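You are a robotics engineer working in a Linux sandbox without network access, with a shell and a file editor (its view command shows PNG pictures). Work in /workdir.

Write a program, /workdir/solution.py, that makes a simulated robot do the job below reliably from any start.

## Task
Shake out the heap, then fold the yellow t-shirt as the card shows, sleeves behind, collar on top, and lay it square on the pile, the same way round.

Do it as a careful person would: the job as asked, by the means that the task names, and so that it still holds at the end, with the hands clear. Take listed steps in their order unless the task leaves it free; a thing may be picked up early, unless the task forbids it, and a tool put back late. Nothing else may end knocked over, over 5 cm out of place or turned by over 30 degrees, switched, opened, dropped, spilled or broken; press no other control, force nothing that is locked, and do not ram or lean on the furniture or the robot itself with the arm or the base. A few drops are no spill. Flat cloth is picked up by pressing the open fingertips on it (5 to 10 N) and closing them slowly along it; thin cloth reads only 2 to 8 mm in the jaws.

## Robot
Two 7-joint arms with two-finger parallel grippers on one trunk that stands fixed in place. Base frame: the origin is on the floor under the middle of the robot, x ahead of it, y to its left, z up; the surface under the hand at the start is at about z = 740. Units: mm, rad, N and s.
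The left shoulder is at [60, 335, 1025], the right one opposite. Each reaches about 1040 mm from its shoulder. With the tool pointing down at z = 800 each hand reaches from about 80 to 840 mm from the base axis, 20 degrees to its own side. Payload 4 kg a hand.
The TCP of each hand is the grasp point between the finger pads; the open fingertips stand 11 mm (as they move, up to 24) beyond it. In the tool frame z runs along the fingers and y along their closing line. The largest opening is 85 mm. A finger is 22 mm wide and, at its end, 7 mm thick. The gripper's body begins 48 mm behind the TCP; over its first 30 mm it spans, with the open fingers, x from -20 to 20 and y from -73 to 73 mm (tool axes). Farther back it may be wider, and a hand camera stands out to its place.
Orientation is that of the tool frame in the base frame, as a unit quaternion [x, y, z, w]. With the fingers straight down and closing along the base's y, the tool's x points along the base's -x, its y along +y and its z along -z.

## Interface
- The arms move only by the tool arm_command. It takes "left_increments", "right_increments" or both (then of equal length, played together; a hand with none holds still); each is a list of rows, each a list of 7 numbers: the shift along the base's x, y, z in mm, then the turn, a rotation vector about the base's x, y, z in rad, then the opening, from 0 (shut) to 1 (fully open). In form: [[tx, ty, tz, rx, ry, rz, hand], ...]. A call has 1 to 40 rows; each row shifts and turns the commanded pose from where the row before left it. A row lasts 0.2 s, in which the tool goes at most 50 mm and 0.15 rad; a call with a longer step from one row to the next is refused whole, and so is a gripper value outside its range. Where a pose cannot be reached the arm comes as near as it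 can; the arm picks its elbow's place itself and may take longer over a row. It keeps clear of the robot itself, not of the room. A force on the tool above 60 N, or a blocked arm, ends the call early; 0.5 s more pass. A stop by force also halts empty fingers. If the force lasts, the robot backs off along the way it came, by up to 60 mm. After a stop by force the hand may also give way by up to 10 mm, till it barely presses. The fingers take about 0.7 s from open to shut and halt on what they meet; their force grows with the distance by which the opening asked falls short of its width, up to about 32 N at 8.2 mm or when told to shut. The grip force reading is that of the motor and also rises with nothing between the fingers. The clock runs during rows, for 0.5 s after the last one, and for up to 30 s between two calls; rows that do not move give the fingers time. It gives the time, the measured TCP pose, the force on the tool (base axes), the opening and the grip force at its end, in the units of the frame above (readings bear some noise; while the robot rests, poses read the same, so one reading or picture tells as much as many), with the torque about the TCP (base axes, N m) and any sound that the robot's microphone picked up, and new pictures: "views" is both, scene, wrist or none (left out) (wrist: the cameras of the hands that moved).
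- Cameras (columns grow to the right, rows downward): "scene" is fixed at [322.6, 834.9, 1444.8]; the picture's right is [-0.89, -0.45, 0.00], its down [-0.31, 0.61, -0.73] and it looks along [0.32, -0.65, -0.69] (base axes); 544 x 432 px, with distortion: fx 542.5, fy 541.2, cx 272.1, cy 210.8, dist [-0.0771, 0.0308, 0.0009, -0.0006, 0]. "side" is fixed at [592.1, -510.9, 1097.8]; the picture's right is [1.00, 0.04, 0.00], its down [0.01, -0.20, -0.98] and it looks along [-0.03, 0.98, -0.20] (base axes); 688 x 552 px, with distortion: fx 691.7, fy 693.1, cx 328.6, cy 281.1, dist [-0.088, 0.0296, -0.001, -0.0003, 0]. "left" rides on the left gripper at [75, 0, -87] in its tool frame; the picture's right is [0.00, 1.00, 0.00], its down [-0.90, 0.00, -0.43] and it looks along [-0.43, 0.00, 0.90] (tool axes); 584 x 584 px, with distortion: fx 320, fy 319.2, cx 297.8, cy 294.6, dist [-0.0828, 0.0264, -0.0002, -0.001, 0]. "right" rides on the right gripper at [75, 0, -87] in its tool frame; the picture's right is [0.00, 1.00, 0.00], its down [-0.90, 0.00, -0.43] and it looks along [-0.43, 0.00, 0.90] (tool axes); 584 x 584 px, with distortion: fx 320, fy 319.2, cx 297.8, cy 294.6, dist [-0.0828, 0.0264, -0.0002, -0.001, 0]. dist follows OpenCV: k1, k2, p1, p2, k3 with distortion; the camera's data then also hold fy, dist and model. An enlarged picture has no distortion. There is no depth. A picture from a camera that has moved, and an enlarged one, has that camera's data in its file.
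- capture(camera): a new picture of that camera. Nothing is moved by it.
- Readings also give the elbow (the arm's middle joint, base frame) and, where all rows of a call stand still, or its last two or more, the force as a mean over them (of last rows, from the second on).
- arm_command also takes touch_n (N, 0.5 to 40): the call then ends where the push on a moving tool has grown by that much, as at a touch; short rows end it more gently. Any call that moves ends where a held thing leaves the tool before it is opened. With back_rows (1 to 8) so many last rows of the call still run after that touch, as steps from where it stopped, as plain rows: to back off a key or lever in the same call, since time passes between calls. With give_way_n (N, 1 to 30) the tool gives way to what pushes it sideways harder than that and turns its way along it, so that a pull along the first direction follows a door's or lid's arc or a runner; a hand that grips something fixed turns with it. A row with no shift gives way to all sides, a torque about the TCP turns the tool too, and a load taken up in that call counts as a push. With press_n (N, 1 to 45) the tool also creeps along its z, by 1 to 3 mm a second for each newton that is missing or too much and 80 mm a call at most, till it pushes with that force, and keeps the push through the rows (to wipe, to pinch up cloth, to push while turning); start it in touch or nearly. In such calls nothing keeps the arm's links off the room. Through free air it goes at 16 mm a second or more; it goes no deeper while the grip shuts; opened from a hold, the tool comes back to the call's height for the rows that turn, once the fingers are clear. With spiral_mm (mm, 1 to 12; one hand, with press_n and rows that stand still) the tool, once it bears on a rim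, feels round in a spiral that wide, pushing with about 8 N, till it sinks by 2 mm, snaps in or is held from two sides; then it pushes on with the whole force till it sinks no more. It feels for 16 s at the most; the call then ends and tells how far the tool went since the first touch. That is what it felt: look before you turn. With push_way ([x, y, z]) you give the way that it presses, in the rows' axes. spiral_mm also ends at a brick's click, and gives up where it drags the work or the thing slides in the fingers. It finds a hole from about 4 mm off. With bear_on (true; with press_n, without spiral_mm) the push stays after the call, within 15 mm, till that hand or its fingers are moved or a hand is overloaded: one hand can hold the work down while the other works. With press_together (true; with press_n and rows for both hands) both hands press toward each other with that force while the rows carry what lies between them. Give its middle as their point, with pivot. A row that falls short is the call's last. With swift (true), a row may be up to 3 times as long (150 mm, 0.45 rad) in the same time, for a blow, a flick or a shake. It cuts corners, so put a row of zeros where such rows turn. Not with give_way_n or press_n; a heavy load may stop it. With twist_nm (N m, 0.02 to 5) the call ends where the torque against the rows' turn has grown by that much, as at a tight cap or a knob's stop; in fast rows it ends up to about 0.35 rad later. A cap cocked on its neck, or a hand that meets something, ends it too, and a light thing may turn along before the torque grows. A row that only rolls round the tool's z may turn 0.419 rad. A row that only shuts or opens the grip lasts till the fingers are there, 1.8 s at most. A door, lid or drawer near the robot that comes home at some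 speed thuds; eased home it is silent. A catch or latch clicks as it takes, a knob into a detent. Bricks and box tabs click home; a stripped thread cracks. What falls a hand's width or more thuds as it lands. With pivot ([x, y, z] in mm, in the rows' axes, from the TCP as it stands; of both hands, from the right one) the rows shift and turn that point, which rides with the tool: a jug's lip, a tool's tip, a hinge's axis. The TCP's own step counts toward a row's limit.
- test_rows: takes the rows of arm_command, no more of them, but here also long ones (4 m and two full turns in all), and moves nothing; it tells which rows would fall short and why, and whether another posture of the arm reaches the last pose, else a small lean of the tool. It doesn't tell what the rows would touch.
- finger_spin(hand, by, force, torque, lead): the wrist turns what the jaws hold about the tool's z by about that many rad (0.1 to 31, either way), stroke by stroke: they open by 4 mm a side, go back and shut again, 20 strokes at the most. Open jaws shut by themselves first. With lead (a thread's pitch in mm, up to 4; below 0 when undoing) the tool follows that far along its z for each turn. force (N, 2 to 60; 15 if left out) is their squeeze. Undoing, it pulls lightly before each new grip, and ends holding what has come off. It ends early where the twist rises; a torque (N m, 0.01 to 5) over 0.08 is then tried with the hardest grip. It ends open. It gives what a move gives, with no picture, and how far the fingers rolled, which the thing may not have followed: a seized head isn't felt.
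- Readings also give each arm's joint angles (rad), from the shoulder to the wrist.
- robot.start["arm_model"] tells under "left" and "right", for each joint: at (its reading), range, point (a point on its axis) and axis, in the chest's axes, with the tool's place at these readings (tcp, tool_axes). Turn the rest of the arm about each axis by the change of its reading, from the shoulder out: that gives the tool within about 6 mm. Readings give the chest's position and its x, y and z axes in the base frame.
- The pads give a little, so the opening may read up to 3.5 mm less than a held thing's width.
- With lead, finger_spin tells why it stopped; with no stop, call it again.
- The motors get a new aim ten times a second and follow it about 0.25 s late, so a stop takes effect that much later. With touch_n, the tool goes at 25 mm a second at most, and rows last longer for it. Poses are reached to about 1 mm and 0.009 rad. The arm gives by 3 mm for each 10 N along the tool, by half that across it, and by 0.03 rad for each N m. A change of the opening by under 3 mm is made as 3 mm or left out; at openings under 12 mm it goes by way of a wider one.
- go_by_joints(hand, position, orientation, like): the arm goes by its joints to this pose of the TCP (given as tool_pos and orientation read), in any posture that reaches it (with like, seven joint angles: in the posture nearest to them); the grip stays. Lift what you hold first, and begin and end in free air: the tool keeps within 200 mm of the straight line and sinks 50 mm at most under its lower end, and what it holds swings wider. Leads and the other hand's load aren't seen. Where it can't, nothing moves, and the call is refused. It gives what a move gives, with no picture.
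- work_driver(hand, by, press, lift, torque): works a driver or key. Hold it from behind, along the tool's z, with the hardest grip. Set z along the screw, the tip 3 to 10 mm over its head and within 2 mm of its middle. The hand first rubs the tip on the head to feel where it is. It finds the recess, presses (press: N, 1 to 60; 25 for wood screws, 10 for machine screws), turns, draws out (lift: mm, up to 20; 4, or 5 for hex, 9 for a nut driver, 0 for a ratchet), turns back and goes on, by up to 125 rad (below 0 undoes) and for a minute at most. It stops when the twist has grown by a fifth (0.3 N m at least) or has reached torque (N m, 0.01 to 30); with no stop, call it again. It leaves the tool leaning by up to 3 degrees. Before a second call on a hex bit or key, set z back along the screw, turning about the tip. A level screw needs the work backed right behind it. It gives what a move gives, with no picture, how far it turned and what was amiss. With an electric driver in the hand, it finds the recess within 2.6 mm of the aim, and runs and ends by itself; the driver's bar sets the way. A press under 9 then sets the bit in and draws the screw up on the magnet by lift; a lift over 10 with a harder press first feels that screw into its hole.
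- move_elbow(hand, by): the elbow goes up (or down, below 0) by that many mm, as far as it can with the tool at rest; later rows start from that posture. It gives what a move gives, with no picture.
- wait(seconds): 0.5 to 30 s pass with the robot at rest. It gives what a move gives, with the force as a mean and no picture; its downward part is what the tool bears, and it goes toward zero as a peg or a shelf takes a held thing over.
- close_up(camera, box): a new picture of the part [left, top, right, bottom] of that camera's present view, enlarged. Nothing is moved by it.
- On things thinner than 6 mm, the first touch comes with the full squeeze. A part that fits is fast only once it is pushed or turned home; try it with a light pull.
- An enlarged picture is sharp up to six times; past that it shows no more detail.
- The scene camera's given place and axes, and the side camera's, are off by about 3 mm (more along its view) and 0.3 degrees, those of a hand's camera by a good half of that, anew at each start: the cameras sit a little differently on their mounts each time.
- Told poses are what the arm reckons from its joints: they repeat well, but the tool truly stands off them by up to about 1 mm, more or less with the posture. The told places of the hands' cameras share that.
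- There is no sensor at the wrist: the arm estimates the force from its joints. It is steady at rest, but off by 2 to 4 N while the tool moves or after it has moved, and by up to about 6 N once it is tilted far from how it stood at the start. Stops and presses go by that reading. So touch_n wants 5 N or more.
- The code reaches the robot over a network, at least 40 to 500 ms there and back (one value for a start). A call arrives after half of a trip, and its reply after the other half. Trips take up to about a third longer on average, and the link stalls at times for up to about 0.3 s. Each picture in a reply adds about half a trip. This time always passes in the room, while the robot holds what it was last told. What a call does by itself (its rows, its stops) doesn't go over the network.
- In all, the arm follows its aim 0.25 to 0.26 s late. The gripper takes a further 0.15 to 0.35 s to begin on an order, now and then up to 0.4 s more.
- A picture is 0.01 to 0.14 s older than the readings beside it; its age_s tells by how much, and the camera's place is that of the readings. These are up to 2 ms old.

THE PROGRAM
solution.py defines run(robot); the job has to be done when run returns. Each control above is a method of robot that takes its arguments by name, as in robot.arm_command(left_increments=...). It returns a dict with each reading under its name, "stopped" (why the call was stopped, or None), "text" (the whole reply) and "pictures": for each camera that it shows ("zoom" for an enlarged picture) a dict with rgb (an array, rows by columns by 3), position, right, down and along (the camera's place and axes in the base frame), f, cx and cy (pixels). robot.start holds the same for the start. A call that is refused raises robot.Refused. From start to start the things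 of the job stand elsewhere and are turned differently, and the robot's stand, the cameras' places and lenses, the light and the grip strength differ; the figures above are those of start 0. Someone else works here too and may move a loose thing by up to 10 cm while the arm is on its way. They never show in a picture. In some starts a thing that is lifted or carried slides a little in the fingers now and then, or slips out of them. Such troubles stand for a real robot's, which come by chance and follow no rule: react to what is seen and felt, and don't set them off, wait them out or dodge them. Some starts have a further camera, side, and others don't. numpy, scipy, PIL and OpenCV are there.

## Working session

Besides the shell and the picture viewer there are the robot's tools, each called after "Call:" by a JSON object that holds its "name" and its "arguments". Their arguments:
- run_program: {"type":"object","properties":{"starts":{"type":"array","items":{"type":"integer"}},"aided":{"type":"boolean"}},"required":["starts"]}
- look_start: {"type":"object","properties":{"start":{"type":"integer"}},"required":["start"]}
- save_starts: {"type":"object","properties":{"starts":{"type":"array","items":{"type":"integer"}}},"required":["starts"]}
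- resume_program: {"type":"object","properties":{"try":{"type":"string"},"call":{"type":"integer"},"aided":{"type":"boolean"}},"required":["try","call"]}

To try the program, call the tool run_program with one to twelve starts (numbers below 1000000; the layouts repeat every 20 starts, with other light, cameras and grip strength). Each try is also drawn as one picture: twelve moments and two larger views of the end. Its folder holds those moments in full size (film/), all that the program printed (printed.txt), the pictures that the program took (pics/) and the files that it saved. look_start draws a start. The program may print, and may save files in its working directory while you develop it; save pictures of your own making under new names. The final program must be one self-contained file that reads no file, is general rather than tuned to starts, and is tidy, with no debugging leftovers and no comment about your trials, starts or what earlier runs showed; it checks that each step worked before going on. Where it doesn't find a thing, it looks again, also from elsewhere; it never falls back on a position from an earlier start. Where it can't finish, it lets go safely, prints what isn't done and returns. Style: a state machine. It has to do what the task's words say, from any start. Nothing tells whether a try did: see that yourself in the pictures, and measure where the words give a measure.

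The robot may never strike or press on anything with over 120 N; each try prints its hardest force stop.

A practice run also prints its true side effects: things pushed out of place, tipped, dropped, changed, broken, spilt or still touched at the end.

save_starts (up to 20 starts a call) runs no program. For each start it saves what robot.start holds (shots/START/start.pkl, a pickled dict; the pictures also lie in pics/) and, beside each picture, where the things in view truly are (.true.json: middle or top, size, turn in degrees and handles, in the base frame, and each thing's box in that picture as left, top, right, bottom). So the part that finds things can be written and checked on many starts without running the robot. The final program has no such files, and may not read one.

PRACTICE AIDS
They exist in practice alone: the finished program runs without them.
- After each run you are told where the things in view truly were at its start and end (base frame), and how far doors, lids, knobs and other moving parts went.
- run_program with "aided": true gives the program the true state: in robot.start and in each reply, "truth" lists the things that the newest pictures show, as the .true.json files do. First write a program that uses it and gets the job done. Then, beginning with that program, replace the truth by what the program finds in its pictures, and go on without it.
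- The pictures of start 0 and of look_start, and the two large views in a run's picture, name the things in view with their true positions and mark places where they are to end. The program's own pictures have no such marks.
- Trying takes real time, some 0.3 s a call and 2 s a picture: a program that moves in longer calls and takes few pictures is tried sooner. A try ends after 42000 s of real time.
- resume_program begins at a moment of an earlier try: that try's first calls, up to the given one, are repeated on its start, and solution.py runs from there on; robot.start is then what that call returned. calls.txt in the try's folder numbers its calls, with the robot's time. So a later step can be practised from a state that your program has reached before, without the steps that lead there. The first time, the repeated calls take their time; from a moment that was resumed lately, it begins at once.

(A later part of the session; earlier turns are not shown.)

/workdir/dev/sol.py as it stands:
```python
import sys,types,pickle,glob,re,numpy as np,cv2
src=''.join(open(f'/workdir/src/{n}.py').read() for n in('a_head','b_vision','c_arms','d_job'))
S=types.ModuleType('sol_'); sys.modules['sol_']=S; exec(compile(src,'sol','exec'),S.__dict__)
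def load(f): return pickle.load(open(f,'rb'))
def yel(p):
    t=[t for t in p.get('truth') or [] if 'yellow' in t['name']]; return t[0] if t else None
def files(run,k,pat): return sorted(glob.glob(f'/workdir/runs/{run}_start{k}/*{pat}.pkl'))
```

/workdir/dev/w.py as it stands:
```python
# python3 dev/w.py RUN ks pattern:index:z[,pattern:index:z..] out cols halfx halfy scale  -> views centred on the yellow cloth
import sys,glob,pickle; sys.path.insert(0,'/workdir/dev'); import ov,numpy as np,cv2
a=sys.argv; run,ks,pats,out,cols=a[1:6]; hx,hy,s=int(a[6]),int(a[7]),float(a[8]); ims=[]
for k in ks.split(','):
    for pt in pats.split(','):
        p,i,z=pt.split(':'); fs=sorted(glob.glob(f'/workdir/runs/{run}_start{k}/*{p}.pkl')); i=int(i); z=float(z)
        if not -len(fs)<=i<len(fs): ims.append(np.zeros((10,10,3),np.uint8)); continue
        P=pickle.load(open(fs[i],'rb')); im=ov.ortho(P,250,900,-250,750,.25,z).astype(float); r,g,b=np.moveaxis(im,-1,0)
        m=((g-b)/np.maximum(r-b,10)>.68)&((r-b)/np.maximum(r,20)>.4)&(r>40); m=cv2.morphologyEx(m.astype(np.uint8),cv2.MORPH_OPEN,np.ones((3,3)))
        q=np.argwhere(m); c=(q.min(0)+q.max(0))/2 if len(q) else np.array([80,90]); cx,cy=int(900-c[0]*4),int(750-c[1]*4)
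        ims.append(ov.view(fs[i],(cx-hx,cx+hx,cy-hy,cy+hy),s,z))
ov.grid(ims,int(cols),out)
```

View /workdir/out/b.png

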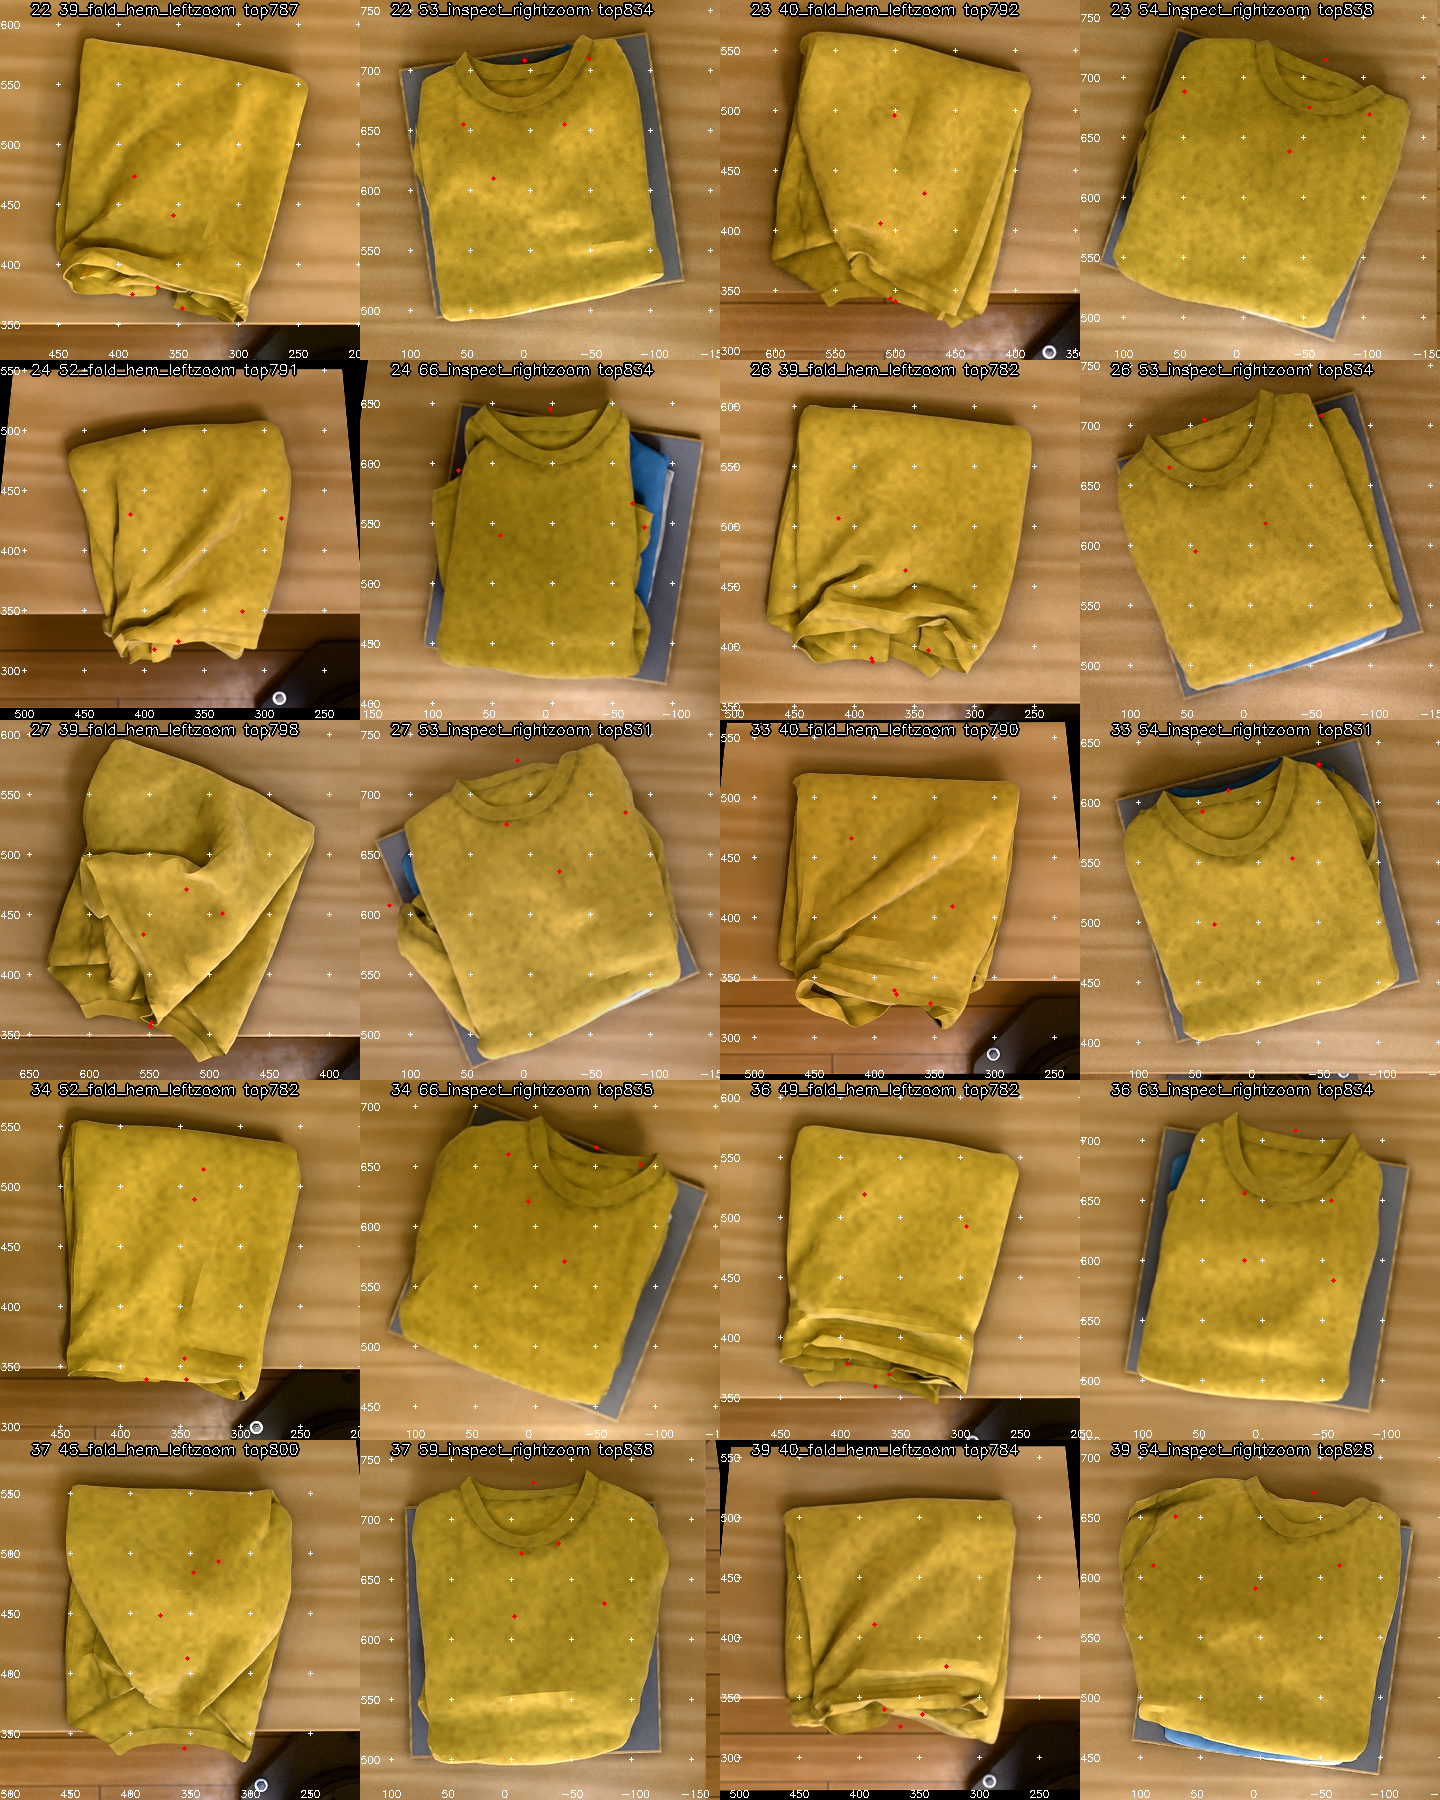

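```bash
cd /workdir/runs && for k in 22 23 24 26 27 33 34 36 37 39; do echo "== $k"; grep "targets" 011_start$k/log.txt | tail -2; grep "! off" 011_start$k/log.txt | cut -c1-100; done; for k in 0 12 14 15 16 2 3 4 6 7 8 9; do echo "== 009 $k"; grep "targets" 009_start$k/log.txt | tail -1;  grep "turn_over.pinch" 009_start$k/log.txt | tail -1 | cut -c30-170; done; sed -n 1,20p ../dev/exp6.py
```

```text
== 22
     targets {'left': [783, 343, 743, 78, 2, 8], 'right': [761, 229, 743, 75, 13, 48]}
     targets {'left': [576, 401, 748, 79, -3, -14], 'right': [553, 270, 748, 79, 3, 18]}
== 23
     targets {'left': [740, 431, 743, 79, 0, 0]}
     targets {'left': [557, 546, 748, 80, -2, -14], 'right': [527, 415, 748, 80, 6, 34]}
== 24
     targets {'left': [715, 391, 743, 90, 0, -16], 'right': [706, 279, 743, 84, 6, 52]}
     targets {'left': [483, 436, 748, 94, 1, -14], 'right': [499, 311, 748, 94, -1, 18]}
     ! off right 11 0.02 [520, 186, 1185, 93, 17, 19] [0.941, 0.648, 0.314, 0.56, -0.227, 1.508, 0.8
     ! off right 11 0.01 [520, 161, 1185, 93, 16, 18] [0.93, 0.63, 0.36, 0.581, -0.262, 1.548, 0.897
     ! off right 11 0.01 [520, 160, 1185, 93, 16, 18] [0.932, 0.625, 0.36, 0.595, -0.26, 1.539, 0.89
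     ! off right 11 0.01 [520, 160, 1185, 93, 16, 18] [0.932, 0.623, 0.356, 0.597, -0.255, 1.536, 0.
     ! off right 11 0.01 [370, 540, 790, 93, 11, 39] [1.264, 1.337, 0.257, 0.52, -0.438, 0.63, 0.602
     ! off right 11 0.01 [370, 540, 890, 93, 11, 40] [1.267, 1.199, 0.26, 0.538, -0.407, 0.712, 0.57
== 26
     targets {'left': [802, 382, 743, 74, 5, 17], 'right': [789, 270, 743, 68, 23, 56]}
     targets {'left': [591, 418, 748, 83, -2, -14], 'right': [577, 279, 748, 83, 2, 20]}
== 27
     targets {'left': [743, 402, 743, 71, 0, 0]}
     targets {'left': [584, 560, 748, 69, -5, -13], 'right': [528, 436, 748, 69, 13, 34]}
== 33
     targets {'left': [721, 386, 743, 81, -3, -16], 'right': [727, 272, 743, 81, 8, 53]}
     targets {'left': [512, 435, 748, 85, -1, -14], 'right': [505, 307, 748, 85, 2, 18]}
== 34
     targets {'left': [762, 385, 743, 83, -1, -8], 'right': [758, 272, 743, 74, 16, 54]}
     targets {'left': [544, 417, 748, 82, -2, -14], 'right': [529, 275, 748, 82, 3, 18]}
== 36
     targets {'left': [774, 357, 743, 80, 0, 0], 'right': [753, 247, 743, 77, 12, 51]}
     targets {'left': [567, 410, 748, 82, -2, -14], 'right': [547, 279, 748, 82, 2, 18]}
== 37
     targets {'left': [759, 341, 743, 86, 0, 0]}
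     targets {'left': [547, 425, 748, 89, 0, -14], 'right': [544, 293, 748, 89, 0, 18]}
     ! off right 16 0.02 [520, 234, 1185, 89, 19, 24] [1.0, 0.667, 0.372, 0.59, -0.288, 1.386, 0.766
     ! off right 14 0.01 [480, 225, 1220, -90, 19, 25] [1.222, 0.63, 0.939, 0.667, -0.71, 1.484, -2.
== 39
     targets {'left': [702, 410, 743, 89, 0, -16], 'right': [699, 298, 743, 83, 6, 52]}
     targets {'left': [501, 434, 748, 89, 0, -14], 'right': [507, 298, 748, 89, 0, 18]}
== 009 0
     targets {'left': [508, 415, 748, 90, 0, -14], 'right': [513, 271, 748, 90, 0, 18]}
eal=4129 l:[507, 414, 751] F[-1, 0, 8] w8.4 g24 r:[514, 272, 751] F[0, 1, 7] w8.7 g32
== 009 12
     targets {'left': [793, 522, 740, 81, 4, 24], 'right': [795, 250, 740, 69, 21, 56]}
== 009 14
     targets {'left': [535, 414, 748, 91, 0, -14], 'right': [543, 277, 748, 91, 0, 18]}
eal=4416 l:[536, 414, 753] F[-1, -2, 7] w6.0 g44 r:[544, 279, 753] F[-1, -1, 7] w4.8 g44
== 009 15
     targets {'left': [730, 460, 740, 91, 0, 0], 'right': [731, 192, 740, 85, 4, 44]}
== 009 16
     targets {'left': [608, 421, 748, 89, 0, -14], 'right': [612, 276, 748, 89, 1, 28]}
eal=4127 l:[608, 422, 751] F[1, -1, 6] w6.1 g46 r:[611, 275, 753] F[-1, 1, 7] w5.5 g44
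== 009 2
     targets {'left': [826, 452, 740, 70, 9, 26], 'right': [775, 186, 740, 76, 11, 47]}
== 009 3
     targets {'left': [479, 422, 748, 95, 1, -14], 'right': [490, 277, 748, 95, -2, 18]}
eal=4420 l:[478, 422, 750] F[0, -2, 6] w6.4 g26 r:[490, 277, 754] F[-3, 1, 7] w6.0 g36
== 009 4
     targets {'left': [496, 474, 748, 122, 7, -12], 'right': [515, 312, 748, 72, 6, 17]}
eal=3884 l:[496, 475, 752] F[-1, -4, 8] w7.5 g14 r:[515, 314, 751] F[0, 2, 7] w7.5 g16
== 009 6
     targets {'left': [780, 470, 740, 86, 1, 16], 'right': [762, 211, 740, 77, 11, 49]}
== 009 7
     targets {'left': [493, 393, 748, 92, 0, -14], 'right': [502, 245, 748, 92, -1, 18]}
eal=3979 l:[493, 394, 752] F[2, 1, 7] w6.0 g41 r:[500, 247, 753] F[0, -1, 7] w6.0 g40
== 009 8
     targets {'left': [809, 456, 740, 77, 6, 25], 'right': [748, 194, 740, 77, 9, 39]}
== 009 9
     targets {'left': [555, 409, 748, 95, 1, -14], 'right': [573, 261, 748, 95, -2, 20]}
eal=4262 l:[555, 409, 752] F[-1, 1, 8] w8.0 g26 r:[571, 261, 751] F[0, 0, 8] w8.8 g34
VAR={ # layout: overrides
 2:dict(),
 12:dict(CORNER_TURN=0,STRIP_GRIP=(28,8),PACKET_GRIP=(60,14),PILE_LEAN=15),
 14:dict(CORNER_OVER=20,PACKET_GRIP=(36,8),PILE_DIP=0,HEM_RELEASE=(30,34),SHAKE_SPACING=450),
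 15:dict(HEM_ASKEW=40,STRIP_GRIP=(32,16),PACKET_GRIP=(60,22),CORNER_GRIP=(36,12)),
 8:dict(CORNER_OVER=0,HEM_LEAN=20,PACKET_ASKEW=40,PACKET_GRIP=(46,20),PILE_RELEASE=(26,30,4)),
 3:dict(CORNER_SHORT=26,CORNER_RELEASE=(20,26),STRIP_GRIP=(44,12),PACKET_GRIP=(46,6),PILE_RELEASE=(14,0,20),SHAKE_SPACING=450),
 0:dict(CORNER_TURN=25,CORNER_RELEASE=(8,30),STRIP_GRIP=(28,4),PACKET_GRIP=(70,20),PILE_LEAN=0,PILE_DIP=0,PILE_RELEASE=(30,40,0)),
 7:dict(HEM_RELEASE=(16,36),PILE_LEAN=42,PACKET_GRIP=(36,12)),
 4:dict(CORNER_OVER=20,HEM_ASKEW=25,PACKET_ASKEW=25,PILE_RELEASE=(34,30,0),SHAKE_SPACING=450),
 9:dict(PACKET_GRIP=(56,16),PILE_RELEASE=(26,30,4)),
 16:dict(KEEP_ASKEW=1,SPREAD_RELEASE=(0,40),CORNER_GRIP=(36,12),STRIP_GRIP=(44,16),PILE_DIP=0),
 6:dict(KEEP_ASKEW=-.4,HEM_GRIP=(44,8),SPREAD_RELEASE=(14,30),SHAKE_SPACING=450,PACKET_GRIP=(36,8),PILE_LEAN=42),
}
class Exp(Job):
    MAX_VISITS={State.SHAKE:2,State.SPREAD:2,State.FOLD_SIDES:1}
    def __init__(self,robot):
        Job.__init__(self,robot); A=self.arms; p0,l0=A.pinch,A.let_go
        def pinch(t,o,**kw):
            say('     targets',{h:np.round(v).astype(int).tolist() for h,v in t.items()}); r=p0(t,o,**kw)
```

```bash
cd /workdir/dev && python3 t_strip.py 009 0,2,3,4,6,7,8,9,12,14,15,16; cd ..; python3 dev/w.py 009 0,2,3,4,6,7,8,9,12,14,15,16 "inspect_rightzoom:0:816" out/b.png 6 150 150 0.9
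```

```text
0 strip w [181, 186, 188, 187, 190, 192, 190, 187, 180, 169] mid [-1, 0, -3, -4] neck (18, -2) hem (414, 36) (420, -40) tips (79, -17) (120, -35)
    packet [183, 191, 194, 194, 199] final R [-75, -86, -91, -92, -88] L [98, 101, 99, 101, 105] w [173, 187, 190, 193, 193] neck (114, 10) hem (58, 41) (42, -59) tips (30, -16) (-10, -7)
3 strip w [186, 197, 197, 199, 204, 207, 207, 201, 188, 168] mid [-4, -1, -1, -4] neck (47, 1) hem (375, -30) (376, 21) tips (73, 35) (108, 21)
    packet [180, 194, 198, 199, 200] final R [-115, -112, -107, -103, 43] L [99, 100, 102, 102, 94] w [214, 212, 209, 205, 51] neck (123, 1) hem (80, -110) (78, 51) tips (92, 41) (65, -2)
4 strip w [190, 202, 200, 202, 205, 208, 211, 213, 210, 203] mid [-2, -1, 2, 9] neck (38, 2) hem (406, -26) (422, 80) tips (114, -37) (99, 23)
    packet [197, 218, 223, 221, 219] final R [-110, -128, -131, -123, -114] L [105, 108, 104, 100, 91] w [215, 236, 235, 223, 205] neck (131, 6) hem (67, -141) (74, 98) tips (45, -12) (81, -19)
7 strip w [77, 195, 190, 190, 188, 182, 174, 165, 156, 149] mid [-64, -1, -1, -5] neck (48, 6) hem (413, -41) (399, 45) tips (119, -13) (116, 11)
    packet [152, 194, 206, 206, 206] final R [-105, -105, -103, -98, -87] L [94, 98, 100, 101, 90] w [199, 203, 203, 199, 177] neck (125, 10) hem (77, -73) (89, 32) tips (35, -15) (47, 19)
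9 strip w [186, 196, 195, 196, 195, 192, 184, 175, 162, 144] mid [-5, 0, -8, -15] neck (13, -2) hem (414, 20) (413, -41) tips (118, 24) (133, -14)
    packet [181, 188, 192, 201, 205] final R [-107, -110, -112, -104, -104] L [75, 87, 86, 86, 98] w [182, 197, 198, 190, 202] neck (113, -14) hem (63, 69) (51, -89) tips (14, 14) (-16, -12)
14 strip w [182, 187, 187, 189, 188, 184, 182, 178, 169, 157] mid [0, 0, -4, -9] neck (12, -16) hem (405, -4) (396, -47) tips (69, -40) (105, -36)
    packet [176, 182, 184, 186, 191] final R [-89, -93, -94, -95, -95] L [110, 112, 106, 104, 103] w [199, 205, 200, 199, 198] neck (120, 0) hem (74, 78) (31, -86) tips (67, -49) (52, -11)
16 strip w [164, 180, 184, 183, 181, 184, 183, 182, 179, 169] mid [1, 0, -1, -7] neck (23, -9) hem (415, 37) (415, -26) tips (140, -13) (122, -45)
    packet [161, 181, 193, 196, 199] final R [-102, -111, -105, -100, -92] L [99, 103, 101, 97, 98] w [201, 214, 206, 197, 190] neck (122, 2) hem (89, 62) (85, -106) tips (10, -4) (27, -33)
```

View /workdir/out/b.png

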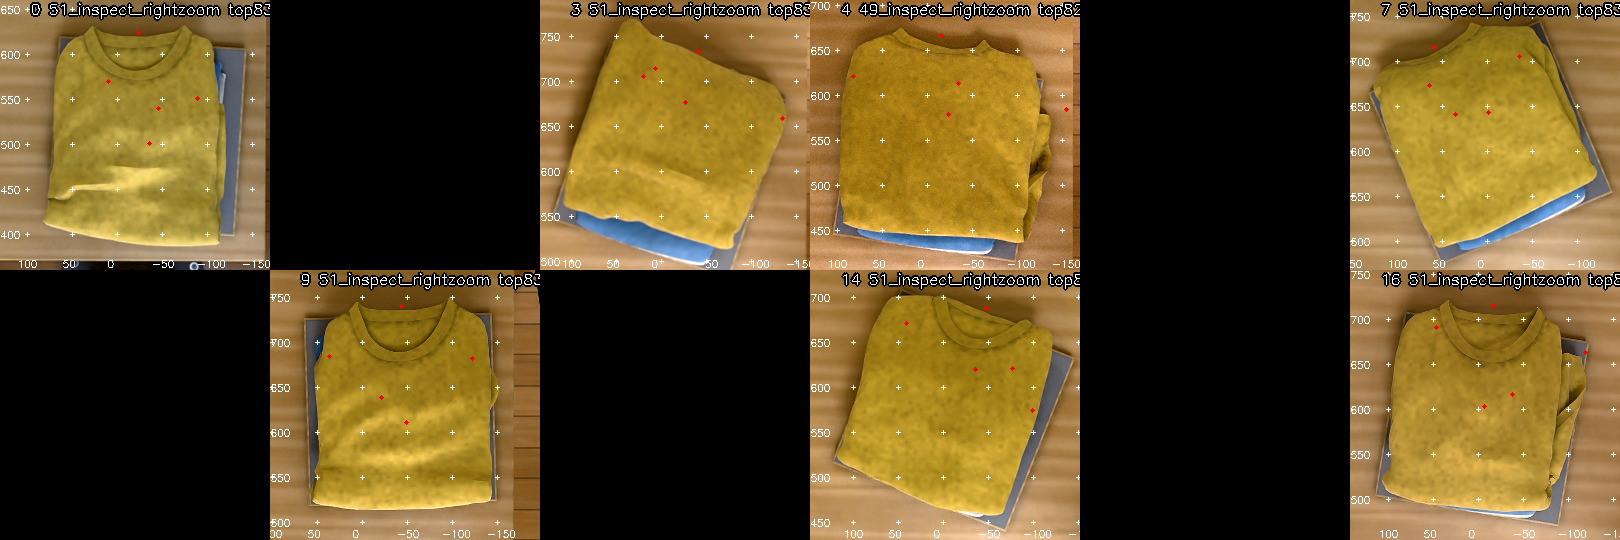

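```bash
cd /workdir && python3 dev/w.py 011 29,33 "fold_sides_leftzoom:0:744,fold_sides_leftzoom:1:746,fold_corners_leftzoom:0:746" out/a.png 3 240 220 1.1; grep -A1 "fold_corner\b\|corners top\|strip top\|  side " runs/011_start29/log.txt | grep -v "^--" | cut -c1-230 | head -40
```

```text
     side -1 86.0 top ([353, 324], -0.8) [[-136, -208, -244, -221, -160, -161, -160, -159, -159, -159], [140, 210, 242, 219, 162, 162, 160, 160, 159, 159]]
     targets {'left': [461, 88, 740, -1, 0, 0]}
     side 1 86.0 top ([353, 324], -0.8) [[-80, -84, -84, -86, -85, -87, -101, -116, -131, -147], [133, 207, 240, 216, 159, 159, 157, 157, 155, 155]]
     targets {'left': [479, 550, 740, -1, 0, 0]}
     corners top ([353, 327], -0.9) [[-78, -82, -85, -86, -86, -89, -104, -119, -133, -148], [80, 83, 83, 84, 87, 88, 93, 96, 97, 99]]
     targets {'left': [753, 182, 740, -1, 28, 0]}
[fold_corners.fold_corner.pinch] #61 t=125 real=2896 l:[753, 183, 750] F[-1, -2, 0] w28.0 g0
[fold_corners.fold_corner.pinch] #62 t=128 real=2987 l:[754, 182, 748] F[-1, -1, 7] w2.5 g40
[fold_corners.fold_corner] #63 t=130 real=3092 l:[765, 305, 751] F[-1, -2, 2] w2.5 g40
[fold_corners.fold_corner.let_go] #66 t=134 real=3207 l:[765, 331, 849] F[0, -1, -1] w27.5 g0
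     targets {'left': [793, 413, 740, -1, 28, 0]}
[fold_corners.fold_corner.pinch] #67 t=137 real=3231 l:[791, 413, 750] F[-2, -2, 7] w27.5 g0
[fold_corners.fold_corner.pinch] #68 t=144 real=3468 l:[792, 413, 749] F[-1, -2, 7] w2.5 g10
[fold_corners.fold_corner] #69 t=146 real=3551 l:[766, 338, 753] F[-2, -2, 6] w2.5 g8
[fold_corners.fold_corner.let_go] #72 t=149 real=3683 l:[764, 311, 850] F[-1, -3, 1] w28.5 g0
[fold_corners.strip_width.look] #73 t=152 real=3706 l:[491, 390, 1196] F[0, 0, 0] w85.2 g0 r:[411, -125, 1052] F[0, 1, 1] w85.2 g0
     strip top ([353, 326], -0.4) [[-79, -82, -84, -86, -87, -89, -85, -85, -81, -74], [78, 83, 84, 85, 87, 87, 81, 68, 57, 45]]
     targets {'left': [762, 363, 743, 90, 0, -16], 'right': [772, 251, 743, 72, 17, 51]}
```

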